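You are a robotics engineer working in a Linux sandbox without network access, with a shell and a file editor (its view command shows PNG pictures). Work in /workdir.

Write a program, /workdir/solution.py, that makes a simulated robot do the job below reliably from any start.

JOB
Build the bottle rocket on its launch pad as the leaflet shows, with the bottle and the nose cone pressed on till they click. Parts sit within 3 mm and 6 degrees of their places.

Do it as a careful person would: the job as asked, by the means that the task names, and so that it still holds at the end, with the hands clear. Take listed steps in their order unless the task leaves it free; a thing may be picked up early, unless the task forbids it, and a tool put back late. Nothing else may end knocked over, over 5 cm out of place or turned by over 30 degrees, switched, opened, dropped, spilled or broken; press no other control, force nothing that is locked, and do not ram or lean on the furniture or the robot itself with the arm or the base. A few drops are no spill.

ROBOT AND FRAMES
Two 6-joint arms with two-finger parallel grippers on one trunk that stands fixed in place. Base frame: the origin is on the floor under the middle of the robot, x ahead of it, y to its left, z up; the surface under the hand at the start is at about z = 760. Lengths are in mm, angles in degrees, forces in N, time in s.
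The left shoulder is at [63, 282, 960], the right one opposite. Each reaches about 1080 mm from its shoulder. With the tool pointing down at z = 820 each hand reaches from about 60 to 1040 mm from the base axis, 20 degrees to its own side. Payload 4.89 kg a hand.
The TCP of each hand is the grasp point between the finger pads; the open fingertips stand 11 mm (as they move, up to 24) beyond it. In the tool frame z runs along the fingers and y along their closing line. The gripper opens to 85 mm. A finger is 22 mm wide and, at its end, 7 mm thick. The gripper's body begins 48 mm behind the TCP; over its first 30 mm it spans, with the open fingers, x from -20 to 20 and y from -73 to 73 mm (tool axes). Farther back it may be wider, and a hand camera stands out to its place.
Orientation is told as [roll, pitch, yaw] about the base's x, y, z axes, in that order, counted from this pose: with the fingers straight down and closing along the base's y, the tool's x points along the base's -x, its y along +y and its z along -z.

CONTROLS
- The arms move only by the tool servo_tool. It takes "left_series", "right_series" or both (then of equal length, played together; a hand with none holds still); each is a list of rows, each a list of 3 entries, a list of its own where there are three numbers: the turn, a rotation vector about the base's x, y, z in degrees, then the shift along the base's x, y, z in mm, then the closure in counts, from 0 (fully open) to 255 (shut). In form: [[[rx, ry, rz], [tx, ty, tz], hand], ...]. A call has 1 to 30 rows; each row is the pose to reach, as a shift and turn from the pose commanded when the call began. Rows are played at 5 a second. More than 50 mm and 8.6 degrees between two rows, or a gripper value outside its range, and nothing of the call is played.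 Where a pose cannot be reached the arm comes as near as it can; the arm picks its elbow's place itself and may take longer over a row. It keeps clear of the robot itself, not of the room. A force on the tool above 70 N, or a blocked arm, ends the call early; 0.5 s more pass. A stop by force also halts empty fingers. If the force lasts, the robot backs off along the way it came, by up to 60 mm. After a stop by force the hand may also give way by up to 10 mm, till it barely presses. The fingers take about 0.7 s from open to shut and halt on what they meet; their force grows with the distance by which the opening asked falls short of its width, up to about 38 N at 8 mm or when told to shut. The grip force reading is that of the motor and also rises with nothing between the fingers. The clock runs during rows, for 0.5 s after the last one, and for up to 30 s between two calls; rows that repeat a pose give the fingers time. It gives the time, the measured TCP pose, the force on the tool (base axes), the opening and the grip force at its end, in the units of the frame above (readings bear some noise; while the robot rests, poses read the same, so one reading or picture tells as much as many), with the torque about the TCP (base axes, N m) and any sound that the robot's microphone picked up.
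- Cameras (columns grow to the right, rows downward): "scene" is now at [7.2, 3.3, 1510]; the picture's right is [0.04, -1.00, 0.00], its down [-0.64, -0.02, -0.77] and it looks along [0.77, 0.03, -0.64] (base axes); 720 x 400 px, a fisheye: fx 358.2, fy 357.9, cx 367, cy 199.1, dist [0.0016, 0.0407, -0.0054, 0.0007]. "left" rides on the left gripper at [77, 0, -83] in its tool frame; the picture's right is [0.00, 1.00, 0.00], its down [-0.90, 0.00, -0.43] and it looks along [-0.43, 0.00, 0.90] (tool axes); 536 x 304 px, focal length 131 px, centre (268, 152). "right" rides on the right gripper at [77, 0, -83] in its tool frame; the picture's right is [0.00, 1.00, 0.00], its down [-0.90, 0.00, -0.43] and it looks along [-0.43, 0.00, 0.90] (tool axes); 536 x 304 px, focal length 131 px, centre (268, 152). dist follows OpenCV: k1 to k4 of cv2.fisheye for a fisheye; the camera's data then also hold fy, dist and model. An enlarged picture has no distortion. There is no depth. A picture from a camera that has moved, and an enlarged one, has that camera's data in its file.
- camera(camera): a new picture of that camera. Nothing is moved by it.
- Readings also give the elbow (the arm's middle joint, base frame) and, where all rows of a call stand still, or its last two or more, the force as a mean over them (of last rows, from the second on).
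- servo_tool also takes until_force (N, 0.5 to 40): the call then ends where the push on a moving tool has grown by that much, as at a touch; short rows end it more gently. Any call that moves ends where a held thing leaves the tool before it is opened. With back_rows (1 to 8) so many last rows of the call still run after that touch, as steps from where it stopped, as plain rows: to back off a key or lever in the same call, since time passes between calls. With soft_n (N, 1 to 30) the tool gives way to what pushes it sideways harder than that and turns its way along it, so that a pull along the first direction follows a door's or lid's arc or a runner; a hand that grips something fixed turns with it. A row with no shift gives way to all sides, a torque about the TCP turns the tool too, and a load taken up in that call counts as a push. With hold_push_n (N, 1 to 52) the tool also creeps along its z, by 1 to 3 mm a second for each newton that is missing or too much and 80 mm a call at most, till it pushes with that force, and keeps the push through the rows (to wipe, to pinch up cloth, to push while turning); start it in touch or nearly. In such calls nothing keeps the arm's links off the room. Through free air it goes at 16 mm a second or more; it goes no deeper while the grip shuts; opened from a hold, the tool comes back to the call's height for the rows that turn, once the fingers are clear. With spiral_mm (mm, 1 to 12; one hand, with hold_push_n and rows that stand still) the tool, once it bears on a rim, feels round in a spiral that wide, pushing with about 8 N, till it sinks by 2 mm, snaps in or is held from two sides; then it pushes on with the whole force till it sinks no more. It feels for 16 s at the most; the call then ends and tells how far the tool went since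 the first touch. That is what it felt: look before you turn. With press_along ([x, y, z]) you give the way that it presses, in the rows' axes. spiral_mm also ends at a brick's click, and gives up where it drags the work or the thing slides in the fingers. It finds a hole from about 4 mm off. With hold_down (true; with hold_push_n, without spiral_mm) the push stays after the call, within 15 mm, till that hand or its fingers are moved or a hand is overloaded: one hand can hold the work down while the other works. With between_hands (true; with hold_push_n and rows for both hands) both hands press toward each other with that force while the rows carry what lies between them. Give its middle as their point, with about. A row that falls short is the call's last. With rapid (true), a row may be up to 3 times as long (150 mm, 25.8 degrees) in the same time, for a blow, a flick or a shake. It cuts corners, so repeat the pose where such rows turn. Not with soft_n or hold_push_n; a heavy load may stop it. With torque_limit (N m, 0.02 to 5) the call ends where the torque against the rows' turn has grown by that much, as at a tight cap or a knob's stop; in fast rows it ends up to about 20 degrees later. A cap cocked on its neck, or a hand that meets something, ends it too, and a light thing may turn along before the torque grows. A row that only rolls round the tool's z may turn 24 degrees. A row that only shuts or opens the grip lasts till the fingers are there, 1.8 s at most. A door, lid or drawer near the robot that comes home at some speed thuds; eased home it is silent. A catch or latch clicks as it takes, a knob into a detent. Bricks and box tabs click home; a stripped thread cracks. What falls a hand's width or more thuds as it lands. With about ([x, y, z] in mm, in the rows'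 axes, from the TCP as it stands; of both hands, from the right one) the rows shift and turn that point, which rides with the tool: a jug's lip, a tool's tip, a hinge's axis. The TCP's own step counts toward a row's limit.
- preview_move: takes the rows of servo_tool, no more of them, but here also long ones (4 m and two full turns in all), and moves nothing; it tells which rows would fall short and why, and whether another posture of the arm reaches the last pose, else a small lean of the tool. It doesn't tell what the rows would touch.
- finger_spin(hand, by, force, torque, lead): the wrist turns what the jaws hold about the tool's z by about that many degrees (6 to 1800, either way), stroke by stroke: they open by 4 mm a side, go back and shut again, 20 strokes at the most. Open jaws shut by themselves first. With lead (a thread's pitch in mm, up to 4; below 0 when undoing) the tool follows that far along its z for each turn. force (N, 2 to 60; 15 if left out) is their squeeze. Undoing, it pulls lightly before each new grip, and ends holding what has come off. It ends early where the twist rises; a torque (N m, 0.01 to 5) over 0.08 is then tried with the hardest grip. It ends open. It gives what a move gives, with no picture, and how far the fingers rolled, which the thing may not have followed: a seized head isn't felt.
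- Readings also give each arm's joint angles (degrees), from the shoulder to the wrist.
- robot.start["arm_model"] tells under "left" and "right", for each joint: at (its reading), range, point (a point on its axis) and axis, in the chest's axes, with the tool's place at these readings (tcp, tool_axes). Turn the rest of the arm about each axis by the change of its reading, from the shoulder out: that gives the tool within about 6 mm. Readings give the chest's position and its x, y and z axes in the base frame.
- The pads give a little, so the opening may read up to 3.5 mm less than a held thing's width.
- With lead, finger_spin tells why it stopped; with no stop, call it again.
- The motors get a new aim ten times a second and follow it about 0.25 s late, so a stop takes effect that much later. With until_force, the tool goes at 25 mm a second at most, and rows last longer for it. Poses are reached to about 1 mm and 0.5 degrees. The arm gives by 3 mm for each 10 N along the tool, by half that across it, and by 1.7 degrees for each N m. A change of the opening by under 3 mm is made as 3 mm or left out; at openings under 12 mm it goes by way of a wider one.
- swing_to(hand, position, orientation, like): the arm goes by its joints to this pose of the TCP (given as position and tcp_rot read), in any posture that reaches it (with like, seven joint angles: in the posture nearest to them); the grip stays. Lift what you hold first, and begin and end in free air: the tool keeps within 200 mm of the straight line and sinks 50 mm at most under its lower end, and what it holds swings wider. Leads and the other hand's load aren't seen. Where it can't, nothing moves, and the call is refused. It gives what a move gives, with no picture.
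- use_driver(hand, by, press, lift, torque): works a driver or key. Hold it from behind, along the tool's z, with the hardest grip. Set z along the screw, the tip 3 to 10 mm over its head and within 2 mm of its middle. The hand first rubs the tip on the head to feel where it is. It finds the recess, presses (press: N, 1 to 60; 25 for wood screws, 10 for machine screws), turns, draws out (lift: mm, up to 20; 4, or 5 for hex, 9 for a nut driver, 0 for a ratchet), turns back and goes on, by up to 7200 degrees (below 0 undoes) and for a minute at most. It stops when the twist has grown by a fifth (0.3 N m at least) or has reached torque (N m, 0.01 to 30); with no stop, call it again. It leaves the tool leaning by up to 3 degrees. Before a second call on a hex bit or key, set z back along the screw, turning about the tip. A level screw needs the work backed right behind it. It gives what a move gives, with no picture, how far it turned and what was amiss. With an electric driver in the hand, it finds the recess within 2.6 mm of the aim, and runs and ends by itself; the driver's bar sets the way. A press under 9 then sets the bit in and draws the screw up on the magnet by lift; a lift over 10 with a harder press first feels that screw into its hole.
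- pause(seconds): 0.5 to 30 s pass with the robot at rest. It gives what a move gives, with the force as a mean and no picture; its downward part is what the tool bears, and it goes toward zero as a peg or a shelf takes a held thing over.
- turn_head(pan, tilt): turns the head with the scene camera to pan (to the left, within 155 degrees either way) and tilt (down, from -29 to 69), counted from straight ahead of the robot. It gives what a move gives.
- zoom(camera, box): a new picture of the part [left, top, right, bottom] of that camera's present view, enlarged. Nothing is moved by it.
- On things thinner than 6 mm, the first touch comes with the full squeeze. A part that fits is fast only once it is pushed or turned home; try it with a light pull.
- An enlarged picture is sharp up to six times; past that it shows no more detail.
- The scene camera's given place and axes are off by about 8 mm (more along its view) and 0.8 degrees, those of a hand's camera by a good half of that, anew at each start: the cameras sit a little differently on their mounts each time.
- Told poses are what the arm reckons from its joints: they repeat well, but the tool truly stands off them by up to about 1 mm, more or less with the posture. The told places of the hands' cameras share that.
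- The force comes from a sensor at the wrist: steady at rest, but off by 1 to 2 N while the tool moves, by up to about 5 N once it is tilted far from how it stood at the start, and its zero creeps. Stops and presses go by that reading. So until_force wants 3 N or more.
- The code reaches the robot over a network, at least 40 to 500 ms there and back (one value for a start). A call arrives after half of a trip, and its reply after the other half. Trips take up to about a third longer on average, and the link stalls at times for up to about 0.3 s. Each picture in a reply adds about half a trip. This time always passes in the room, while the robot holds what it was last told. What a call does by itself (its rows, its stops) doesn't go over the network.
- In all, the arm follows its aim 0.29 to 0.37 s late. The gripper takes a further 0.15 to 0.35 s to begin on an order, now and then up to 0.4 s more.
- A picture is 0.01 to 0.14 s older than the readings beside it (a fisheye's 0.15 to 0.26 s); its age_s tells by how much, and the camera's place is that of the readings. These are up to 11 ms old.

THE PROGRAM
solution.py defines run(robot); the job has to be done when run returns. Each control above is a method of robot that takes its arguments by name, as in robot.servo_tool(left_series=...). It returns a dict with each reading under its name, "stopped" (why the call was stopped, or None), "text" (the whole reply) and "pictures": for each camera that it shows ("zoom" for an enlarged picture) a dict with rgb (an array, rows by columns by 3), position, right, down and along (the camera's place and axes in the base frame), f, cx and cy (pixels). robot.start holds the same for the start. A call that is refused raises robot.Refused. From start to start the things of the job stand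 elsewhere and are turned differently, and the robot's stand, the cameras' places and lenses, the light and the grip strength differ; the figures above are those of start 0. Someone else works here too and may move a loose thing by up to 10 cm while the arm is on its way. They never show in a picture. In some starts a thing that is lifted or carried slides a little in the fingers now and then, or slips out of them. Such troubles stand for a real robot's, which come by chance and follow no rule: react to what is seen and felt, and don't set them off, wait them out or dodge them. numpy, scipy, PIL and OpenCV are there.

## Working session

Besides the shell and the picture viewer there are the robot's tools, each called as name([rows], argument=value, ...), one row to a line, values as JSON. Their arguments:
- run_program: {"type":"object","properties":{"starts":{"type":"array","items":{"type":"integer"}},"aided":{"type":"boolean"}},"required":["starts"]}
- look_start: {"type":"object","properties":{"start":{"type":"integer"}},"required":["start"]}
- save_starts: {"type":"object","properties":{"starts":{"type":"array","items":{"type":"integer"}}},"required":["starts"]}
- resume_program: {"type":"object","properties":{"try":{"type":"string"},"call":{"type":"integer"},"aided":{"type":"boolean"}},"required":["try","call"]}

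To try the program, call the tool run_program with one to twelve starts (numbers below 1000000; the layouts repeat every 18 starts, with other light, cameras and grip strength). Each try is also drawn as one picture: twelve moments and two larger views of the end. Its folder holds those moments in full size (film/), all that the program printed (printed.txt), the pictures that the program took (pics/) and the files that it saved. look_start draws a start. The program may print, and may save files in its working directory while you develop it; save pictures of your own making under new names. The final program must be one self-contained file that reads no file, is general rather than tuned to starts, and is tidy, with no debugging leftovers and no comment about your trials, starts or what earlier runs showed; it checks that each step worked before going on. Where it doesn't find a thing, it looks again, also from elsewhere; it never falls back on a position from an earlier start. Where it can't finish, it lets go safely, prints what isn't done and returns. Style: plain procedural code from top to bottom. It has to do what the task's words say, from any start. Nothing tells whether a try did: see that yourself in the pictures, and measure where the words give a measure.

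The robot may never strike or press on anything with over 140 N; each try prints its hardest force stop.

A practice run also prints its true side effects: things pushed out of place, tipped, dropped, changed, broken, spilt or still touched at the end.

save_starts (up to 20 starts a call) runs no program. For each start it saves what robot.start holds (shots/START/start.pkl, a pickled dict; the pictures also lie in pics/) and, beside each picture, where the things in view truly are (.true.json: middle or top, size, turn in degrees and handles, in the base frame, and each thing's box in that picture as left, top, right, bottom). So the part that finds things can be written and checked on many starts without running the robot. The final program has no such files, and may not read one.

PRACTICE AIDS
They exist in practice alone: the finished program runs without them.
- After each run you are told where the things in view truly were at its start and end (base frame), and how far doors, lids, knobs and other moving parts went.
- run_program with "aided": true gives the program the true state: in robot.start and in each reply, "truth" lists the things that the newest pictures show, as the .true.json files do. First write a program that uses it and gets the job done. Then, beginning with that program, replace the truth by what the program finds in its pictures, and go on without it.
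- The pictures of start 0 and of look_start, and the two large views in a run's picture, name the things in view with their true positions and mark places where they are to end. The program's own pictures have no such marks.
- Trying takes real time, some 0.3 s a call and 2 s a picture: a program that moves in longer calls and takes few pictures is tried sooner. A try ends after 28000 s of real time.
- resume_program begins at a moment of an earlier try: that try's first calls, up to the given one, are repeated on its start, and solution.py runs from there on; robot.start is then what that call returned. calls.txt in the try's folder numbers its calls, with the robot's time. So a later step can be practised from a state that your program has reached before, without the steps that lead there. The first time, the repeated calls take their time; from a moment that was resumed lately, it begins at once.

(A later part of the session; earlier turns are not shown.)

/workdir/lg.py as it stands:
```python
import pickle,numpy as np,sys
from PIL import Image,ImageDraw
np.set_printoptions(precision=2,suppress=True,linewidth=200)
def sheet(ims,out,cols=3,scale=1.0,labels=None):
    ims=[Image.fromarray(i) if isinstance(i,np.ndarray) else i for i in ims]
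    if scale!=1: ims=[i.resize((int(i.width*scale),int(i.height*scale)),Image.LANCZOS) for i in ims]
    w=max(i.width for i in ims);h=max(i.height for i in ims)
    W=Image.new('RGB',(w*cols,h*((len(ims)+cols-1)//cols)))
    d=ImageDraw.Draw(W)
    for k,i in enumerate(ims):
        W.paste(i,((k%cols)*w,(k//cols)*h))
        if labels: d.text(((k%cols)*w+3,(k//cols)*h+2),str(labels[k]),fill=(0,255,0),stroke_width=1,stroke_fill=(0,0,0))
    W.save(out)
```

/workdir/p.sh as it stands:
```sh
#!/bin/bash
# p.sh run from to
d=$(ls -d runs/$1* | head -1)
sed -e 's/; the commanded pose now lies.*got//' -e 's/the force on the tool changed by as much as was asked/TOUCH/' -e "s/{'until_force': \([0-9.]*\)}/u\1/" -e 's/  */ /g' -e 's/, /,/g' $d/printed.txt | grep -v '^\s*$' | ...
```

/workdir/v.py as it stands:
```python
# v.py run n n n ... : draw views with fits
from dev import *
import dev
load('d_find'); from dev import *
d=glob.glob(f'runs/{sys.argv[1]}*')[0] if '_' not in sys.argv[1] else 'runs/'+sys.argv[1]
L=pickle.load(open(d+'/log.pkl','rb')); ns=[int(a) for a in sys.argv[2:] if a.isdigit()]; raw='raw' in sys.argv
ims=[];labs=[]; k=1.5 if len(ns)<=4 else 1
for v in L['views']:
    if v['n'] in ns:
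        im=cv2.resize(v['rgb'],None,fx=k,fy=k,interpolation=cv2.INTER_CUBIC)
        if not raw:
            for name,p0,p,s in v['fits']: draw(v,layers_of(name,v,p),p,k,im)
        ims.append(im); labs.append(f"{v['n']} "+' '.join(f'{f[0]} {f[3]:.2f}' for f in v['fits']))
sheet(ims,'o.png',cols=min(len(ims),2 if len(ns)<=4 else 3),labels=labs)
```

```bash
cd /workdir && ./p.sh 018_start2 | cut -c1-230 | head -230
```

```text
 #1 t2.0 l n6 p[520.2,330.0,1000.6] r[0.0,0.0,0.0] F[-0.2,0.2,0.2] w85.2/0 
CALIBRATE left -> True
 #4 t5.6 r n11 p[519.7,-330.0,1000.2] r[0.1,0.0,0.0] F[0.4,0.2,0.5] w85.2/0 
CALIBRATE right -> True
 #7 t9.3 r n11 p[693.2,-110.9,1037.7] r[-0.3,-15.1,0.1] F[-0.4,0.7,-0.7] w85.2/0 
 #9 t12.2 l n9 p[692.6,209.7,1037.1] r[-0.1,-14.9,0.2] F[0.4,-0.6,0.2] w85.2/0 
 rec#11 pad [674.8 74.8 760.3 0. 0. ] err[ 0.8 -0.2 0.8 0. ] tilt0
 rec#12 collar [662.6 256.8 769. 2.7 0. ] err[ 0.6 -0.2 0.5 -0.3] tilt0
 rec#13 red fin [724.8 239.7 769. 2.8 0. ] err[ 0.9 -0.1 0. -0.2] tilt0 [721.1 319.5 769. 3.4 0. ] err[1.2 0.9 0. 0.4] tilt0
 rec#13 yellow fin [726.6 199.6 769. 2.9 0. ] err[ 1.7 -0.2 0. -0.1] tilt0 [722.8 279.6 769. 2.9 0. ] err[ 0.8 0.8 0. -0.1] tilt0
 rec#14 bottle [ 717.3 -152.9 805.5 -120. 98.1] err[-0.7 0.2 0.1 0. ] tilt98
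 rec#15 cone [ 679. -147.7 769.1 -0. 0. ] err[-1. 0.3 0.1 0. ] tilt0
 #16 t18.3 r n11 p[519.8,-329.4,999.7] r[0.2,-0.2,0.1] F[0.4,0.6,0.4] w85.2/0 
GET_BEARINGS -> True
SEARCH left collar -> None
PLAN_STEP left collar -> (array([ 0.,0.,36.]),0)
 #17 t20.5 l n5 p[692.8,209.6,1036.9] r[-0.2,-15.0,0.2] F[0.0,-0.7,-0.4] w77.2/0 
 #18 t22.8 l n7 p[662.3,256.9,876.3] r[0.1,-0.1,2.5] F[0.1,-0.7,0.2] w77.2/0 
 #19 t25.3 l n5 u6 p[663.0,257.1,841.2] r[0.1,-0.1,2.5] F[0.1,0.0,0.6] w77.2/0 
 see#20 collar [662.3 256.7 769.1 2.6 0. ] moved[-0.4 -0.2 0. ] share 0.90 err[ 0.3 -0.3 0.6 -0.4] tilt0
 #21 t26.9 l n2 p[662.3,256.2,838.9] r[0.1,-0.1,2.5] F[0.3,0.2,0.7] w77.2/0 
 #22 t29.3 l n8 u5 p[661.9,257.4,804.7] r[-0.2,0.2,2.9] F[-0.4,-0.9,0.7] w77.2/0 
 see#23 collar [662.5 256.4 769.1 2.4 0. ] moved[ 0.2 -0.3 0. ] share 0.75 err[ 0.5 -0.6 0.6 -0.6] tilt0
 #24 t30.9 l n2 u5 p[663.0,256.3,805.0] r[-0.2,0.2,2.4] F[-0.1,-0.5,0.4] w77.2/0 
 #25 t33.3 l n5 p[663.0,256.3,805.2] r[0.1,0.2,2.4] F[-0.1,0.0,0.5] w58.8/44 
 #26 t35.4 l n6 p[662.6,256.5,830.2] r[0.1,0.2,2.4] F[-0.5,-0.5,-0.4] w58.8/44 
 #27 t37.0 l n4 p[662.5,256.3,865.0] r[0.1,0.2,2.4] F[0.3,-0.3,-0.4] w58.8/44 
TAKE left collar 58.7 -> True
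 #28 t39.7 l n9 p[675.4,74.3,921.6] r[-0.3,0.0,0.1] F[0.2,0.1,0.0] w58.8/44 
 see#29 pad [674.2 74.9 761.2 0. 0.1] moved[-0.6 0.1 0.8] share 0.93 err[ 0.1 -0.1 1.7 0. ] tilt0
 see#29 pad [674.2 74.9 761.3 -0. 0.1] moved[-0. 0. 0.1] share 0.93 err[ 0.1 -0.1 1.8 0. ] tilt0
 #30 t43.2 r n12 p[573.4,-25.7,1036.8] r[0.1,-52.8,44.8] F[-0.5,-1.7,-2.2] w85.2/0 
 see#31 pad [674.2 75. 761.4 -0. 0.2] moved[-0. 0. 0.1] share 0.95 err[ 0. -0.1 1.9 0. ] tilt0
 see#31 pad [674.2 75. 761.4 -0. 0.2] moved[0. 0. 0.] share 0.96 err[ 0. -0.1 1.9 0. ] tilt0
 see#32 pad [672.2 75.2 760.4 -0. 0.2] moved[-1.9 0.2 -1.1] share 0.93 err[-1.9 0.1 0.9 0. ] tilt0
 held#33 collar [675.2 74.5 886. 0.2 0.5] moved[-0.3 0.1 0.4] share 0.57 err[ 0. -0.5 0.5 0.2] tilt0
 #34 t47.4 l n8 u5 p[674.9,75.2,888.1] r[-0.3,0.5,-0.4] F[-0.1,-0.1,0.1] w58.8/44 
 see#35 pad [674.1 74.9 761.4 -0. 0.2] moved[-0.1 -0.1 -0. ] share 0.92 err[-0.1 -0.1 1.9 0. ] tilt0
 see#35 pad [674.1 74.9 761.4 -0. 0.3] moved[ 0. 0. -0.] share 0.92 err[-0.1 -0.2 1.9 0. ] tilt0
 see#36 pad [672.3 75.1 760.5 -0. 0.2] moved[-1.8 0.2 -0.9] share 0.99 err[-1.8 0.1 1. 0. ] tilt0
 held#37 collar [674.3 75.1 852.6 -0.3 0. ] moved[0. 0.1 0.1] share 0.60 err[ 0.3 0.1 0.1 -0.3] tilt0
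LINE_UP collar 0 -> True
 #38 t56.0 l n30 u5 p[674.8,75.0,852.5] r[-0.3,0.5,-0.4] F[0.1,-0.1,-0.4] w58.8/44 
 #39 t61.1 l n21 u5 p[675.0,74.8,829.0] r[-0.3,0.5,0.1] F[0.1,-0.2,0.3] w58.8/44 
 #40 t63.6 l n21 u8.0 p[674.8,74.5,826.2] r[-0.3,0.4,0.1] F[0.0,-0.2,1.8] w58.8/44 stopped in row 9 (left hand): TOUCH 
SLIDE_ON collar 0 -> True
 #41 t66.1 l n5 p[674.8,74.5,826.2] r[-0.3,0.5,0.1] F[0.3,-0.1,0.4] w77.2/0 
 #42 t68.5 l n8 p[675.0,75.3,895.8] r[-0.3,0.5,0.1] F[0.1,-0.1,-0.1] w77.2/0 
SET_IN collar -> True
 see#43 pad [674.3 75. 761.4 -0. 0.3] moved[0.2 0.1 0. ] share 0.85 err[ 0.1 -0.1 1.9 0. ] tilt0
 see#43 pad [674.3 75. 761.4 -0. 0.3] moved[ 0. 0. -0.] share 0.85 err[ 0. -0.1 1.9 0. ] tilt0
 see#45 pad [672.3 75.1 760.6 -0. 0.3] moved[-2. 0.2 -0.8] share 0.97 err[-1.9 0. 1.1 0. ] tilt0
 see#44 collar [674.4 74.7 790.9 0.3 0.2] moved[ 0.2 -0.3 0.6] share 0.83 err[ 0.3 -0.3 1.4 0.3] tilt0
SITS collar [ 0.1 -0.3 0.6] [ 0.1 -0.2 0.3] 0.8294069861900893
SITS_RIGHT collar -> True
SEARCH left red fin -> None
 #46 t72.7 r n12 p[519.7,-330.4,999.8] r[-0.1,0.0,-0.1] F[0.1,0.8,1.3] w85.2/0 
PLAN_STEP left red fin on the left -> (array([26.,0.,48.]),12)
 #47 t75.4 l n5 p[675.0,75.2,895.8] r[-0.3,0.5,0.1] F[0.3,-0.2,0.0] w23.2/0 
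 #48 t78.3 l n10 p[764.2,322.2,898.2] r[0.2,11.8,3.6] F[0.1,0.2,0.3] w23.2/0 
 #49 t80.7 l n5 u6 p[756.9,321.4,864.2] r[-0.2,11.9,3.0] F[-0.2,0.5,0.7] w23.2/0 
 see#50 red fin [720.7 319. 769.1 2.4 0. ] moved[-0.5 -0.5 0. ] share 1.00 err[ 0.7 -0. 0.1 -0.6] tilt0
 #51 t82.2 l n2 p[756.9,320.8,861.8] r[0.1,12.3,2.7] F[-0.2,0.7,0.0] w23.2/0 
 #52 t85.3 l n11 u5 p[746.2,320.3,816.8] r[0.1,11.8,2.2] F[-0.5,0.0,0.3] w23.2/0 
 see#53 red fin [720.2 319.2 769.1 2.2 0. ] moved[-0.5 0.3 0.1] share 0.97 err[ 0.3 0.2 0.1 -0.8] tilt0
 #54 t86.9 l n2 u5 p[746.2,320.3,817.0] r[0.1,11.8,2.2] F[-0.4,0.2,0.5] w23.2/0 
 #55 t89.3 l n5 p[746.4,320.2,817.0] r[0.1,12.3,2.2] F[-0.2,0.3,0.7] w4.8/40 
 #56 t91.4 l n6 p[746.0,320.1,842.3] r[0.1,12.3,2.2] F[-0.3,0.8,0.0] w4.8/41 
 #57 t93.0 l n4 p[746.2,320.1,877.8] r[0.1,12.3,2.2] F[-0.5,0.4,-0.1] w4.8/41 
TAKE left red fin 4.7 -> True
 #58 t97.3 l n17 p[674.1,124.5,921.2] r[-0.2,11.9,89.9] F[0.1,0.3,0.4] w4.8/41 
 see#59 collar [673.5 74.8 790.3 0.3 0. ] moved[-0.7 -0.2 -0. ] share 0.90 err[-0.5 -0.2 0.8 0.3] tilt0
 see#59 collar [673.5 74.8 790.3 0.3 0. ] moved[-0. 0. -0.] share 0.90 err[-0.5 -0.2 0.8 0.3] tilt0
 #60 t101.2 r n13 p[597.3,-1.3,1004.4] r[-0.2,-52.9,45.0] F[0.3,-1.4,-2.2] w85.2/0 
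 see#61 collar [673.4 74.7 790.3 0.3 0. ] moved[-0.1 -0.1 0. ] share 0.91 err[-0.6 -0.3 0.8 0.3] tilt0
 see#61 collar [673.4 74.7 790.3 0.3 0. ] moved[-0. 0. 0.] share 0.91 err[-0.6 -0.3 0.8 0.3] tilt0
 see#62 collar [672.7 75.1 789.3 0.3 0. ] moved[-0.7 0.3 -1. ] share 0.87 err[-1.3 0. -0.2 0.3] tilt0
 held#63 red fin [673.9 99.2 873.4 89.9 1.2] moved[-0.2 0.5 0.1] share 0.98 err[ 0. -0.4 0.9 -0.1] tilt0
 #64 t104.7 l n8 u5 p[673.5,124.9,887.5] r[-0.1,12.9,90.4] F[0.2,0.2,0.9] w4.8/41 
 see#65 collar [673.7 74.6 790.3 0.4 0. ] moved[ 0.3 -0.1 -0. ] share 0.92 err[-0.3 -0.4 0.8 0.4] tilt0
 see#65 collar [673.7 74.6 790.3 0.4 0. ] moved[-0. 0. -0.] share 0.92 err[-0.3 -0.4 0.8 0.4] tilt0
 see#66 collar [672.8 75.1 789.4 0.4 0. ] moved[-0.9 0.5 -0.9] share 0.81 err[-1.2 0.1 -0.1 0.4] tilt0
 held#67 red fin [673.7 98.7 840.2 90.2 0.9] moved[0.1 0.1 0.2] share 0.94 err[-0.4 0.3 0.8 0.2] tilt1
LINE_UP red fin on the left 0 -> True
 #68 t112.6 l n30 u5 p[673.7,124.9,852.4] r[-0.1,12.5,90.8] F[0.7,-0.4,0.2] w4.8/41 
 #69 t115.1 l n8 u5 p[673.1,124.0,843.8] r[-0.1,12.0,90.8] F[-0.1,0.2,0.7] w4.8/41 
 #70 t117.8 l n20 u12.0 p[673.2,124.1,840.7] r[-0.1,12.2,90.7] F[0.1,0.1,1.2] w4.8/41 stopped in row 10 (left hand): TOUCH 
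SLIDE_ON red fin on the left 0 -> True
 #71 t120.0 l n5 p[673.2,124.0,840.8] r[-0.1,11.7,90.7] F[0.1,0.1,0.7] w22.8/0 
 #72 t122.7 l n9 p[672.6,138.5,909.1] r[-0.1,11.7,90.7] F[-0.1,0.4,0.1] w22.8/0 
SET_IN red fin on the left -> True
 see#73 collar [673.6 74.9 790.3 0.9 0. ] moved[-0.1 0.3 0. ] share 0.90 err[-0.4 -0.1 0.8 -0.1] tilt0
 see#73 collar [673.6 74.9 790.3 0.9 0. ] moved[-0. 0. 0.] share 0.90 err[-0.4 -0.1 0.8 -0.1] tilt0
 see#75 collar [672.7 74.9 789.4 0.9 0. ] moved[-0.9 0. -1. ] share 0.77 err[-1.3 -0.1 -0.1 -0.1] tilt0
 see#74 red fin [673.4 98.8 792.7 90.7 0.6] moved[ 0.2 -0.1 -0.6] share 0.70 err[-0.1 1.2 -0.5 -0.3] tilt1
SITS red fin on the left [ 0.1 0.2 -0.8] [-0.3 0.5 -0.2] 0.70042194092827
SITS_RIGHT red fin on the left -> True
SEARCH left red fin -> None
 #76 t127.1 r n13 p[520.1,-330.2,1000.4] r[0.1,-0.1,-0.2] F[0.0,0.7,0.6] w85.2/0 
PLAN_STEP left red fin on the right -> (array([26.,0.,48.]),12)
 #77 t128.9 l n5 p[672.5,138.3,909.0] r[-0.1,11.6,90.7] F[-0.4,-0.2,0.1] w22.8/0 
 #78 t132.6 l n14 p[767.7,241.9,898.4] r[0.1,12.2,2.7] F[-0.9,0.5,0.0] w22.8/0 
 #79 t135.0 l n5 u6 p[760.7,241.0,864.0] r[0.1,12.2,2.7] F[0.0,1.2,0.5] w22.8/0 
 see#80 red fin [723.9 239.3 769.1 2.4 0. ] moved[-0.9 -0.4 0.1] share 1.00 err[ 0. -0.7 0.1 -0.6] tilt0
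 #81 t136.6 l n2 p[759.9,241.1,862.5] r[0.1,11.6,2.7] F[-0.1,0.2,0.1] w22.8/0 
 #82 t139.6 l n11 u5 p[749.5,240.6,817.0] r[-0.4,12.3,2.1] F[-0.4,0.6,0.2] w22.8/0 
 see#83 red fin [723.7 239.3 769.1 2.2 0. ] moved[-0.3 0. 0.1] share 0.97 err[-0.2 -0.8 0.1 -0.8] tilt0
 #84 t141.1 l n2 u5 p[749.6,239.5,817.0] r[0.1,11.8,2.2] F[-0.9,0.4,0.5] w22.8/0 
 #85 t143.6 l n5 p[749.6,239.7,816.9] r[0.1,11.8,2.3] F[-0.7,1.0,0.2] w4.8/40 
 #86 t145.6 l n6 p[749.5,239.7,841.5] r[0.1,11.7,2.2] F[-0.4,0.6,-0.2] w4.8/41 
 #87 t147.3 l n4 p[749.5,239.8,876.4] r[0.1,11.8,2.2] F[-0.7,1.0,0.7] w4.8/41 
TAKE left red fin 4.7 -> True
 #88 t152.0 l n19 p[675.0,24.8,922.6] r[0.1,12.2,-88.7] F[-0.6,0.3,0.1] w4.8/41 
 see#89 collar [673.7 73.6 790.4 0.8 0. ] moved[ 0.1 -1.3 0.1] share 0.90 err[-0.3 -1.4 0.9 -0.2] tilt0
 see#89 collar [673.7 73.6 790.4 0.8 0. ] moved[-0. -0. 0.] share 0.90 err[-0.3 -1.4 0.9 -0.2] tilt0
 #90 t155.7 r n12 p[580.0,-19.9,959.2] r[-0.4,-54.8,45.4] F[-0.5,-2.1,-2.0] w85.2/0 
 see#91 collar [673.7 73.6 790.4 0.8 0. ] moved[ 0. 0. -0.] share 0.89 err[-0.3 -1.3 0.9 -0.2] tilt0
 see#91 collar [673.7 73.6 790.4 0.8 0. ] moved[-0. -0. -0.] share 0.89 err[-0.3 -1.4 0.9 -0.2] tilt0
 see#92 collar [672.9 74.9 790. 0.8 0. ] moved[-0.8 1.3 -0.4] share 0.65 err[-1.1 -0. 0.5 -0.2] tilt0
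 held#93 red fin [674.7 50.7 875.4 -88.7 0.6] moved[ 0.2 -0.6 0.7] share 0.91 err[-0. -0.5 0.3 0.3] tilt0
 #94 t159.4 l n9 u5 p[674.6,23.7,886.6] r[-0.4,11.8,-89.3] F[0.4,0.5,0.5] w4.8/40 
 see#95 collar [673.8 73.7 790.3 0.9 0. ] moved[ 0.1 0.1 -0.1] share 0.84 err[-0.2 -1.2 0.8 -0.1] tilt0
 see#95 collar [673.8 73.7 790.3 0.9 0.1] moved[ 0. -0. -0.] share 0.84 err[-0.2 -1.2 0.8 -0.1] tilt0
 see#96 collar [672.9 74.8 789.9 0.9 0. ] moved[-0.9 1. -0.4] share 0.63 err[-1.1 -0.2 0.4 -0.1] tilt0
 held#97 red fin [674. 48.6 836.2 -89.4 1. ] moved[-0. -0.3 -3. ] share 0.93 err[ 0.3 -0.9 0.6 -0.4] tilt1
 #98 t161.7 l n2 u5 p[674.6,24.5,890.1] r[-0.4,12.9,-89.3] F[-0.2,0.1,-0.2] w4.8/40 
 see#99 collar [673.9 74. 790.1 0.8 0. ] moved[ 0.1 0.2 -0.2] share 0.86 err[-0. -1. 0.6 -0.2] tilt0
 see#99 collar [673.9 74. 790.1 0.8 0. ] moved[ 0. 0. -0.] share 0.86 err[-0. -1. 0.6 -0.2] tilt0
 see#100 collar [672.9 74.8 789.9 0.8 0. ] moved[-1.1 0.8 -0.2] share 0.67 err[-1.1 -0.2 0.4 -0.2] tilt0
 held#101 red fin [674.2 50.4 840.4 -89.4 0.2] moved[0.1 0.1 0.2] share 0.92 err[ 0.4 -0.8 0.3 -0.4] tilt0
LINE_UP red fin on the right 0 -> True
 #102 t169.7 l n30 u5 p[674.8,24.2,854.3] r[-0.4,12.8,-89.3] F[-0.2,0.6,0.4] w4.8/41 
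 #103 t172.2 l n8 u5 p[674.7,24.2,846.0] r[-0.9,12.4,-88.9] F[0.0,0.6,-0.1] w4.8/41 
 #104 t174.9 l n20 u12.0 p[675.0,24.1,843.0] r[-0.8,12.8,-88.8] F[-0.2,0.1,0.6] w4.8/41 stopped in row 10 (left hand): TOUCH 
SLIDE_ON red fin on the right 0 -> True
 #105 t177.1 l n5 p[675.0,24.2,843.0] r[-0.9,12.3,-88.8] F[-0.3,-0.5,0.1] w22.8/0 
 #106 t179.6 l n8 p[676.2,9.4,911.5] r[-0.9,12.3,-88.8] F[0.1,0.2,-0.1] w22.8/0 
SET_IN red fin on the right -> True
 see#107 collar [673.6 73.8 790.1 0.6 0. ] moved[-0.3 -0.1 0. ] share 0.89 err[-0.3 -0.1 0.6 -0.4] tilt0
 see#107 collar [673.6 73.8 790.1 0.6 0. ] moved[ 0. -0. 0.] share 0.89 err[-0.3 -0.2 0.6 -0.4] tilt0
 see#109 collar [672.6 74.6 789.9 0.6 0. ] moved[-1.1 0.8 -0.2] share 0.66 err[-1.4 0.6 0.4 -0.4] tilt0
 see#108 red fin [674.2 50.6 792.9 -89.6 1.2] moved[ 0.3 0.7 -0.2] share 0.79 err[ 0.3 -1.2 -0.6 -0.6] tilt1
SITS red fin on the right [ 0.2 0.1 -0.6] [ 0.3 1.2 -0.2] 0.791970802919708
SITS_RIGHT red fin on the right -> True
SEARCH left yellow fin -> None
 #110 t183.8 r n12 p[519.7,-329.8,1000.0] r[-0.1,0.1,-0.1] F[0.8,0.7,-0.1] w85.2/0 
PLAN_STEP left yellow fin in front -> (array([21.,0.,48.]),0)
 #111 t185.7 l n5 p[676.3,9.4,911.3] r[-0.9,12.3,-88.8] F[0.2,0.0,-0.1] w22.8/0 
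 #112 t189.6 l n15 p[743.5,280.9,900.2] r[0.1,0.0,2.9] F[-0.3,0.0,0.5] w22.8/0 
 #113 t192.0 l n5 u6 p[743.9,280.6,864.7] r[0.2,0.0,2.9] F[-0.3,0.2,0.6] w22.8/0 
 see#114 yellow fin [721.9 278.8 769.1 2.4 0. ] moved[-0.9 -0.8 0. ] share 0.97 err[-0. -0.1 0.1 0.4] tilt0
 #115 t193.6 l n2 p[742.9,279.9,863.0] r[-0.3,0.0,2.4] F[0.1,-0.2,0.4] w22.8/0 
 #116 t196.6 l n11 u5 p[743.5,279.7,817.3] r[0.2,0.0,2.4] F[-0.4,-0.4,0.4] w22.8/0 
 see#117 yellow fin [721.9 278.8 769.1 2. 0. ] moved[ 0. -0. 0.1] share 1.00 err[ 0. -0.3 0.2 0. ] tilt0
 #118 t198.1 l n2 u5 p[742.1,279.0,817.5] r[0.2,0.0,2.4] F[0.3,-0.1,0.4] w22.8/0 
 #119 t200.6 l n5 p[742.4,279.3,817.5] r[-0.2,0.1,2.1] F[-0.1,0.1,0.4] w4.8/41 
 #120 t202.6 l n6 p[742.2,279.5,842.5] r[-0.2,0.1,2.1] F[-0.3,-0.5,0.1] w4.8/41 
 #121 t204.5 l n4 p[742.2,279.2,877.0] r[-0.2,0.1,2.1] F[-0.7,-0.1,0.0] w0.0/35 stopped in row 4 (left hand): the held thing left the tool; the commanded pose is now the measured one 
TAKE left yellow fin 4.7 -> False
 #122 t207.2 l n5 p[742.2,279.2,877.0] r[-0.2,0.1,2.1] F[-0.5,-0.2,0.1] w85.2/0 
 #123 t209.7 l n8 p[692.8,169.2,1037.6] r[0.1,-15.0,-0.1] F[0.4,-0.3,0.6] w85.2/0 
 #125 t212.4 l n8 p[704.1,331.6,917.8] r[0.0,-17.1,-45.0] F[0.2,-1.0,1.5] w85.2/0 
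 #127 t216.4 l n14 p[705.1,357.5,917.9] r[-0.1,-16.9,45.2] F[0.6,-0.8,0.4] w85.2/0 
 fallen#126 yellow fin [719.4 331.5 778.1 90.8 88.9] ny-0.96 share 0.96 err[ 0. 0.3 1.8 -0.2] tilt90
SEARCH left yellow fin -> None
PLAN_PUTTING_RIGHT left yellow fin -> None
 #129 t220.0 l n8 p[519.8,330.1,999.9] r[-0.2,-0.2,0.1] F[0.2,0.2,0.7] w85.2/0 
PLAN_PUTTING_RIGHT right yellow fin -> None
 #130 t222.7 l n9 p[692.9,169.5,1037.3] r[0.5,-14.5,0.0] F[0.2,-0.2,0.1] w85.2/0 
 #132 t225.5 l n8 p[704.3,331.1,918.0] r[-0.4,-17.3,-45.0] F[0.1,-0.9,1.0] w85.2/0 
 #134 t229.4 l n14 p[705.3,357.4,917.7] r[-0.1,-17.1,44.7] F[0.7,-0.7,0.1] w85.2/0 
 fallen#133 yellow fin [719.5 331.7 777.7 90.9 89.4] ny-0.96 share 0.96 err[ 0.2 0.4 1.2 -0.1] tilt90
SEARCH left yellow fin -> None
PLAN_PUTTING_RIGHT left yellow fin -> None
 #136 t232.9 l n8 p[519.8,330.4,999.7] r[0.1,0.1,0.1] F[0.2,0.3,0.1] w85.2/0 
PLAN_PUTTING_RIGHT right yellow fin -> None
 #137 t235.7 l n9 p[692.7,169.0,1038.1] r[0.4,-14.7,0.2] F[0.4,-0.3,0.7] w85.2/0 
 #139 t238.4 l n8 p[704.7,331.9,917.7] r[-0.2,-17.5,-45.3] F[0.3,-0.7,0.7] w85.2/0 
 #141 t242.6 l n15 p[704.7,357.4,917.6] r[0.1,-16.8,45.2] F[0.6,-0.5,0.3] w85.2/0 
 fallen#140 yellow fin [719.5 331.5 777.9 90.8 89.6] ny-0.96 share 0.93 err[ 0.2 0.2 1.3 -0.2] tilt90
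SEARCH left yellow fin -> None
PLAN_PUTTING_RIGHT left yellow fin -> None
 #143 t246.0 l n8 p[519.9,330.0,1000.2] r[-0.2,-0.1,0.1] F[0.0,0.1,1.0] w85.2/0 
PLAN_PUTTING_RIGHT right yellow fin -> None
 #144 t248.7 l n9 p[693.4,169.4,1038.1] r[0.3,-15.0,-0.3] F[-0.2,-0.4,0.5] w85.2/0 
 #146 t251.5 l n8 p[704.5,331.0,917.4] r[-0.1,-16.9,-45.1] F[0.3,-0.9,0.9] w85.2/0 
 #148 t255.4 l n14 p[704.6,358.3,918.2] r[-0.4,-16.9,45.2] F[0.2,-0.7,-0.2] w85.2/0 
 fallen#147 yellow fin [719.2 331.5 778.7 90.8 89.8] ny-0.96 share 0.90 err[-0.2 0.2 1.9 -0.2] tilt90
SEARCH left yellow fin -> None
PLAN_PUTTING_RIGHT left yellow fin -> None
 #150 t258.9 l n8 p[520.3,329.9,999.6] r[0.4,-0.3,0.0] F[0.0,-0.2,0.1] w85.2/0 
PLAN_PUTTING_RIGHT right yellow fin -> None
 #151 t261.6 l n9 p[693.2,169.5,1037.1] r[-0.1,-14.8,0.2] F[0.2,-0.5,0.7] w85.2/0 
 #153 t264.3 l n8 p[704.1,331.0,918.5] r[-0.2,-17.2,-45.1] F[0.0,-0.4,1.1] w85.2/0 
 #155 t268.3 l n14 p[705.2,357.6,917.0] r[0.3,-16.9,45.0] F[-0.2,-0.7,0.4] w85.2/0 
 fallen#154 yellow fin [719.5 331.5 778.2 90.9 89. ] ny-0.96 share 0.95 err[ 0.1 0.3 1.7 -0.1] tilt90
SEARCH left yellow fin -> None
PLAN_PUTTING_RIGHT left yellow fin -> None
 #157 t271.9 l n8 p[520.1,330.1,1000.4] r[0.1,0.1,-0.1] F[0.2,-0.4,0.3] w85.2/0 
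PLAN_PUTTING_RIGHT right yellow fin -> None
 #158 t274.6 l n9 p[692.6,169.5,1037.7] r[0.0,-14.8,0.1] F[0.4,-0.7,0.3] w85.2/0 
 #160 t277.4 l n8 p[704.5,331.4,917.8] r[0.0,-17.2,-45.1] F[0.4,-1.1,0.8] w85.2/0 
 #162 t281.3 l n14 p[705.2,358.5,918.0] r[-0.3,-17.0,45.1] F[0.7,-0.5,0.5] w85.2/0 
 fallen#161 yellow fin [719.3 331.7 778.2 91. 89.2] ny-0.96 share 0.93 err[-0.1 0.4 1.8 -0. ] tilt90
SEARCH left yellow fin -> None
PLAN_PUTTING_RIGHT left yellow fin -> None
 #164 t284.8 l n8 p[519.6,329.5,999.4] r[0.1,-0.1,0.0] F[0.2,-0.3,0.0] w85.2/0 
PLAN_PUTTING_RIGHT right yellow fin -> None
 #165 t287.5 l n9 p[693.6,169.2,1038.1] r[0.1,-14.6,0.1] F[0.4,-0.4,0.0] w85.2/0 
 #167 t290.2 l n8 p[704.4,331.6,917.4] r[-0.2,-17.4,-45.3] F[0.7,-0.7,0.6] w85.2/0 
 #169 t294.4 l n15 p[705.1,358.0,917.8] r[0.1,-17.0,45.1] F[0.4,-0.7,0.3] w85.2/0 
 fallen#168 yellow fin [719.4 331.6 777.7 90.9 89.3] ny-0.96 share 0.94 err[ 0.1 0.3 1.3 -0.1] tilt90
SEARCH left yellow fin -> None
PLAN_PUTTING_RIGHT left yellow fin -> None
 #171 t297.8 l n8 p[519.9,329.6,1000.2] r[0.1,-0.1,-0.1] F[0.2,0.4,0.3] w85.2/0 
PLAN_PUTTING_RIGHT right yellow fin -> None
 #172 t300.8 l n9 p[693.9,169.8,1037.7] r[0.0,-14.8,0.2] F[0.5,-0.9,0.0] w85.2/0 
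 #174 t303.5 l n8 p[703.9,331.1,917.7] r[-0.2,-17.1,-45.0] F[0.0,-0.8,0.8] w85.2/0 
 #176 t307.4 l n14 p[705.2,357.5,917.7] r[-0.1,-17.0,45.0] F[0.5,-0.5,0.2] w85.2/0 
 fallen#175 yellow fin [719.4 331.5 778.1 90.9 89.2] ny-0.96 share 0.95 err[ 0. 0.2 1.6 -0.1] tilt90
SEARCH left yellow fin -> None
PLAN_PUTTING_RIGHT left yellow fin -> None
 #178 t310.8 l n8 p[519.8,330.1,999.7] r[0.0,0.0,-0.2] F[0.2,0.3,0.4] w85.2/0 
PLAN_PUTTING_RIGHT right yellow fin -> None
 #179 t313.6 l n9 p[693.7,169.9,1037.7] r[-0.1,-14.9,0.1] F[0.0,-0.1,0.3] w85.2/0 
 #181 t316.4 l n8 p[704.1,330.7,918.1] r[0.1,-17.1,-45.0] F[0.0,-1.4,0.4] w85.2/0 
 #183 t320.3 l n14 p[704.8,358.6,917.8] r[0.0,-17.1,45.1] F[-0.1,-0.3,-0.4] w85.2/0 
 fallen#182 yellow fin [719.4 331.6 778.3 90.9 89.4] ny-0.96 share 0.93 err[ 0.1 0.3 1.7 -0.1] tilt90
SEARCH left yellow fin -> None
PLAN_PUTTING_RIGHT left yellow fin -> None
```

View /workdir/runs/018_start2/film.png

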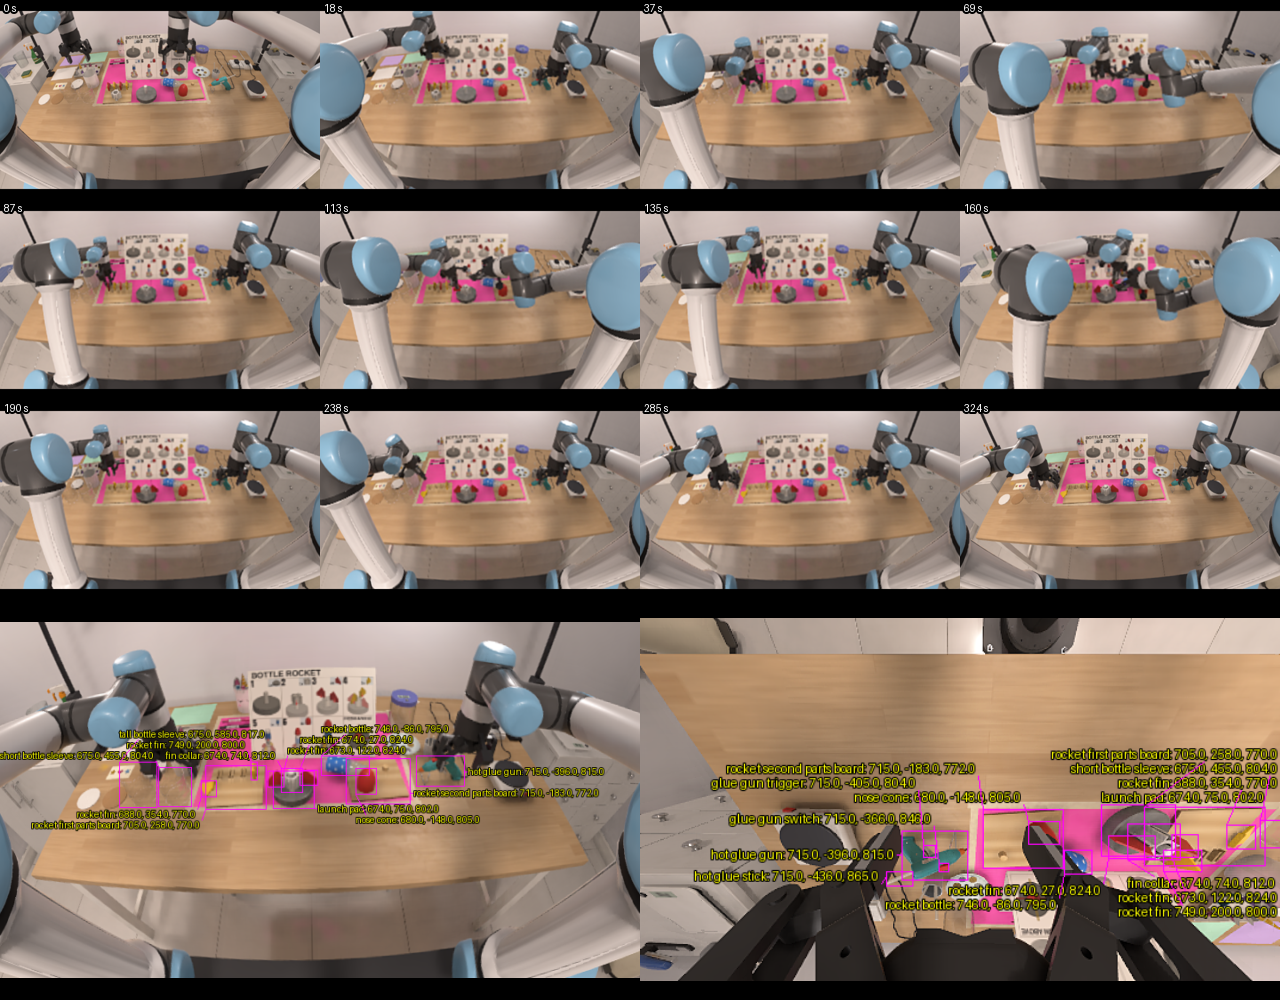

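```bash
cd /workdir && python v.py 018_start2 124 126 128 && cat dev.py | head -40; ./p.sh 018_start1 | grep -v 'see#' | grep -v '^ #.*/0 $' | cut -c1-200 | sed -n '20,120p'
```

```text
import pickle,sys,glob
import numpy as np
from lg import sheet
from PIL import Image
def load(*names):
    for n in names: exec(compile(open(f'/workdir/src/{n}.py').read(),n,'exec'),globals())
load('a_head','b_models','c_vision')
def mkview(l,mount=None):
    c=l['pic']; A=np.array([c['right'],c['down'],c['along']]).T
    U,_,V=np.linalg.svd(A); A=U@V
    tool=np.eye(4); tool[:3,:3]=A@MOUNT[:3,:3].T; tool[:3,3]=l['pose'][0]
    return dict(rgb=c['rgb'],f=c['f'],centre=np.array([c['cx'],c['cy']])-.5,tool=tool,camera=tool@(MOUNT if mount is None else mount),opening=l.get('w',85.))
def draw(view,layers,pose,k=2,im=None,col=(0,255,0)):
    if im is None: im=cv2.resize(view['rgb'],None,fx=k,fy=k,interpolation=cv2.INTER_CUBIC)
    for pieces,c in layers:
        P,n=outline(view,pieces,pose)
        if not len(P): continue
        hid=hidden_by_fingers(view,apply(pose,P))
        for (u,v),h in zip(project(view,apply(pose,P)),hid):
            cv2.circle(im,(int(round((u+.5)*k-.5)),int(round((v+.5)*k-.5))),0 if k<2 else 1,(0,255,255) if h else col,-1)
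    return im
np.set_printoptions(precision=2,suppress=True,linewidth=200)
def calib(l):
    v=mkview(l); P=[apply(inv(MOUNT),p) for p in finger_pieces(v['opening'])]
    p,q=fit([v],[(P,'not bright')],v['camera'],(3,3,5,.35,.35,.35),8,fingers_hide=False)
    return MOUNT@inv(inv(v['camera'])@p)
def dataset(d):
    L=pickle.load(open(f'runs/{d}/log.pkl','rb')); T=[t for l in L for t in (l.get('truth') or [])]
    if d.startswith('004'):
        J=pickle.load(open('joint.pkl','rb')); M={h:MOUNT@shift(J[d,h][:3])@turn(J[d,h][3:]) for h in('left','right')}
    else: M={h:calib([l for l in L if l['tag']=='finger' and l['hand']==h][0]) for h in('left','right')}
    V=[]
    for l in L:
        if 'hand' in l:
            v=mkview(l,M[l['hand']]); v['tag']=l['tag']; v['hand']=l['hand']; v['truth']=l['truth']; V.append(v)
    return V,T
DS=['004_start15']+[f'005_start{s}' for s in (1,2,4,8)]
LINE_UP collar 0 -> True
 #39 t61.0 l n30 u5 p[852.9,48.1,852.1] r[-0.2,-12.4,0.0] F[-1.3,-2.3,0.2] w58.9/26 
 #40 t66.1 l n21 u5 p[853.4,48.0,827.7] r[-0.1,-12.0,0.0] F[-2.3,-2.4,1.2] w58.9/26 
 #41 t68.6 l n20 u8.0 p[853.3,47.8,825.5] r[0.0,-11.9,0.0] F[-0.9,-0.7,1.7] w58.9/27 stopped in row 9 (left hand): TOUCH 
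SLIDE_ON collar 0 -> True
SET_IN collar -> True
SITS collar [-0. -0.1 0.8] [ 0.3 -0.2 -0. ] 0.8309734513274336
SITS_RIGHT collar -> True
SEARCH left red fin -> None
PLAN_STEP left red fin on the left -> (array([24.,0.,48.]),6)
 #56 t95.6 l n5 p[900.4,308.0,817.2] r[0.5,6.1,1.5] F[0.1,0.0,0.1] w4.7/24 
 #57 t97.6 l n6 p[900.1,308.0,842.0] r[0.5,6.1,1.5] F[0.0,0.1,-0.2] w4.7/24 
 #58 t99.3 l n4 p[900.1,308.0,877.0] r[0.5,6.1,1.5] F[0.1,0.5,0.0] w4.7/24 
TAKE left red fin 4.7 -> True
 #59 t103.7 l n17 p[854.1,96.4,921.1] r[-0.4,6.0,90.0] F[-0.1,0.4,0.1] w4.7/24 
 held#64 red fin [854. 74.2 872. 89.9 1.8] moved[-0.3 1.3 -1.1] share 0.93 err[ 0.1 1.3 -0.3 -0.1] tilt1
 #65 t112.0 l n8 u5 p[853.6,96.0,887.4] r[-0.5,7.5,89.9] F[-0.2,-0.1,0.5] w4.7/24 
 held#68 red fin [853.7 72. 839.8 89.4 1.2] moved[ 0.1 -0. 0.9] share 0.91 err[-0.2 1.8 -0.8 -0.6] tilt1
LINE_UP red fin on the left 0 -> True
 #69 t120.3 l n30 u5 p[853.0,95.1,851.8] r[-0.1,6.4,90.4] F[-0.3,0.0,0.4] w4.7/24 
 #70 t122.8 l n8 u5 p[853.1,95.1,844.0] r[-0.1,6.4,90.4] F[0.4,0.3,0.6] w4.7/24 
 #71 t125.9 l n21 u12.0 p[853.1,95.0,840.6] r[-0.2,6.6,90.3] F[-0.5,0.3,0.4] w4.7/24 stopped in row 12 (left hand): TOUCH 
SLIDE_ON red fin on the left 0 -> True
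SET_IN red fin on the left -> True
SITS red fin on the left [ 0.4 0.3 -1. ] [-0.7 0.5 -0.4] 0.7016806722689075
SITS_RIGHT red fin on the left -> True
SEARCH left red fin -> None
PLAN_STEP left red fin on the right -> (array([21.,0.,48.]),12)
 #85 t151.3 l n5 p[899.6,228.9,817.3] r[0.3,-11.9,1.7] F[-1.0,-0.1,1.1] w4.7/24 
 #86 t153.4 l n6 p[899.0,229.0,842.3] r[0.3,-11.9,1.7] F[-1.0,0.2,0.7] w4.7/24 
 #87 t155.1 l n4 p[898.8,228.8,876.7] r[0.3,-11.9,1.7] F[-1.2,-0.2,0.7] w4.7/24 
TAKE left red fin 4.7 -> True
 #88 t160.5 l n22 p[853.3,3.0,920.7] r[-0.5,-12.1,-89.5] F[-0.4,0.1,-0.1] w4.7/25 
 held#93 red fin [852.8 20.9 868.3 -89.6 2.2] moved[ 0.1 -3.1 -4.8] share 0.85 err[ 0.1 -0. -0.8 0.4] tilt2
 #94 t168.9 l n8 u5 p[855.0,2.9,891.1] r[0.0,-10.0,-89.7] F[-0.2,0.1,0.0] w4.7/24 
 held#97 red fin [855.1 22.9 839.2 -89.8 0.4] moved[0.1 0.2 0.2] share 0.92 err[ 0. -0.4 -1. 0.2] tilt0
 #98 t171.7 l n2 u5 p[854.1,4.1,891.3] r[0.0,-10.0,-89.7] F[-0.3,-0.2,-0.1] w4.7/24 
 held#101 red fin [854.1 24.1 839.3 -90. 0.5] moved[-0.1 0. -0.1] share 0.91 err[ 0. -0.2 0.1 0. ] tilt0
 #102 t174.4 l n2 u5 p[853.9,3.3,890.3] r[0.4,-10.6,-89.3] F[-0.2,0.2,0.2] w4.7/24 
 held#105 red fin [854.2 22.6 838. -89.6 0.9] moved[-0. -0.2 -0.2] share 0.92 err[-0. -0.2 0.2 -0.6] tilt1
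 #106 t177.2 l n2 u5 p[853.8,3.3,891.1] r[0.0,-10.0,-89.2] F[-0.2,-0.1,0.0] w4.7/24 
LINE_UP red fin on the right 0 -> True
 #107 t184.1 l n30 u5 p[854.2,3.7,855.8] r[0.0,-10.0,-89.7] F[0.0,0.4,0.3] w4.7/24 
 #108 t186.6 l n8 u5 p[854.3,3.4,848.2] r[0.5,-10.1,-89.3] F[-0.1,0.2,0.6] w4.7/24 
 #109 t190.0 l n21 u12.0 p[854.1,3.2,844.2] r[0.6,-9.8,-89.3] F[-0.4,0.2,0.9] w5.1/25 stopped in row 13 (left hand): TOUCH 
SLIDE_ON red fin on the right 0 -> True
SET_IN red fin on the right -> True
SITS red fin on the right [ 0.1 0.3 -0.9] [ 0.5 1.3 -0.2] 0.7014388489208633
SITS_RIGHT red fin on the right -> True
SEARCH left yellow fin -> None
PLAN_STEP left yellow fin in front -> (array([21.,0.,48.]),0)
 #124 t217.2 l n5 p[898.5,268.4,816.9] r[0.2,-0.1,1.1] F[-0.4,0.6,1.0] w4.7/25 
 #125 t219.2 l n6 p[898.3,268.3,841.9] r[0.2,0.0,1.1] F[-0.6,0.4,-0.3] w4.7/24 
 #126 t221.1 l n4 p[898.5,268.3,877.5] r[0.2,-0.1,1.1] F[-0.4,0.2,0.3] w4.7/23 
TAKE left yellow fin 4.7 -> True
 #127 t227.2 l n26 p[811.1,71.6,919.9] r[-0.1,0.6,-158.5] F[-0.8,0.5,0.4] w4.7/24 
 #128 t228.9 l n4 p[809.0,46.5,920.7] r[0.3,0.4,-178.9] F[-0.8,0.7,0.2] w4.7/24 
 held#133 yellow fin [ 829.5 46.4 849. -178.4 0.7] moved[ -0.8 -0.5 -23.9] share 0.81 err[-0.4 0.1 -0.9 0.6] tilt1
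 #134 t236.4 l n4 u5 p[808.1,46.9,910.7] r[-0.2,0.9,-179.5] F[-0.8,0.1,0.7] w4.7/25 
 held#137 yellow fin [ 829.3 47.1 839.7 -179. 0.4] moved[0. 0. 0.5] share 0.88 err[-1. -0.4 -0.5 1. ] tilt1
LINE_UP yellow fin in front 0 -> True
 #138 t244.7 l n30 u5 p[808.7,47.2,874.5] r[-0.2,0.9,-179.5] F[-0.5,0.3,0.5] w4.7/24 
 #139 t247.2 l n8 u5 p[807.7,46.3,867.0] r[-0.3,0.4,-180.0] F[-0.4,0.4,0.7] w4.7/24 
 #140 t250.5 l n21 u12.0 p[807.7,46.4,863.2] r[-0.3,0.6,-179.9] F[-0.1,0.4,0.6] w4.7/24 stopped in row 13 (left hand): TOUCH 
SLIDE_ON yellow fin in front 0 -> True
SET_IN yellow fin in front -> True
SITS yellow fin in front [ 0.1 0.3 -0.4] [-0.6 0.4 -0.5] 0.7748091603053435
SITS_RIGHT yellow fin in front -> True
SEARCH left yellow fin -> None
PLAN_STEP left yellow fin at the back -> (array([21.,0.,48.]),12)
 #155 t279.1 l n5 p[900.7,188.3,817.4] r[-0.3,-11.9,0.9] F[-1.2,0.8,1.3] w5.1/24 
 #156 t281.2 l n6 p[900.9,188.2,842.4] r[-0.4,-11.9,0.9] F[-1.2,0.2,0.6] w4.7/24 
 #157 t282.8 l n4 p[900.7,188.1,877.3] r[-0.4,-11.9,0.9] F[-1.1,0.2,0.5] w4.7/24 
TAKE left yellow fin 4.7 -> True
 #158 t285.3 l n8 p[897.1,47.9,921.2] r[0.0,-11.9,1.2] F[-1.5,0.8,0.7] w4.7/24 
 held#163 yellow fin [878.2 47.8 872.9 1.5 0.6] moved[ 2.2 0.2 -0.3] share 0.82 err[1.1 0.2 0.1 0.5] tilt1
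 #164 t293.6 l n8 u5 p[896.0,49.1,887.1] r[0.0,-11.9,1.2] F[-0.9,-0.1,1.2] w4.7/24 
 held#167 yellow fin [877.4 49. 838.6 1.5 0.5] moved[ 0.2 0.1 -0.2] share 0.90 err[ 1.3 0.4 -0.2 0.5] tilt1
LINE_UP yellow fin at the back 0 -> True
 #168 t302.0 l n30 u5 p[896.8,48.5,852.1] r[0.1,-11.4,1.2] F[-1.0,0.1,1.4] w4.7/24 
 #169 t304.5 l n8 u5 p[895.8,49.4,842.8] r[-0.5,-11.9,1.3] F[-1.0,0.3,1.3] w4.7/24 
 #170 t307.7 l n19 u12.0 p[896.1,49.4,840.7] r[-0.5,-11.8,1.3] F[-1.2,0.1,2.0] w4.7/24 stopped in row 12 (left hand): TOUCH 
SLIDE_ON yellow fin at the back 0 -> True
SET_IN yellow fin at the back -> True
SITS yellow fin at the back [ 0.3 -0. -1.1] [0. 0.7 0.2] 0.5560165975103735
SITS_RIGHT yellow fin at the back -> True
SEARCH right bottle -> None
PLAN_STEP right bottle -> (array([ -8.8,0. ,103.9]),78)
 #185 t336.6 r n5 p[836.6,-187.7,801.9] r[0.7,13.4,136.7] F[-0.1,-1.1,1.4] w50.7/3 
 #186 t340.2 r n14 p[836.9,-187.8,826.4] r[0.7,13.4,136.7] F[0.6,-0.7,0.4] w50.7/3 
 #187 t342.5 r n5 p[836.9,-187.8,826.3] r[0.7,13.4,136.7] F[0.5,-0.7,0.4] w49.1/11 
 #188 t344.1 r n4 p[837.6,-188.0,861.7] r[0.7,13.4,136.7] F[0.3,0.0,-0.6] w49.1/11 
TAKE right bottle 52.8 -> True
 #189 t350.9 r n29 p[844.6,44.3,989.3] r[1.2,-78.1,21.0] F[0.8,1.0,1.1] w49.1/11 
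 #191 t355.8 r n18 p[519.7,-329.6,999.6] r[0.0,0.0,-0.1] F[-0.1,-0.2,0.4] w49.1/12 
 rec#194 pad [853.8 49.1 760.2 0. 0. ] err[0.8 2.1 0.7 0. ] tilt0
FIND_PAD left -> True
SET_IN bottle -> False
 #196 t369.7 r n18 p[844.8,44.8,989.1] r[2.9,-78.2,19.7] F[1.7,1.4,0.5] w49.1/11 
 #198 t374.6 r n18 p[520.4,-330.2,1000.4] r[0.1,0.1,0.2] F[0.2,-0.3,-0.6] w49.1/11 
 rec#201 pad [853.7 49.1 760.1 0. 0. ] err[0.7 2.1 0.6 0. ] tilt0
```

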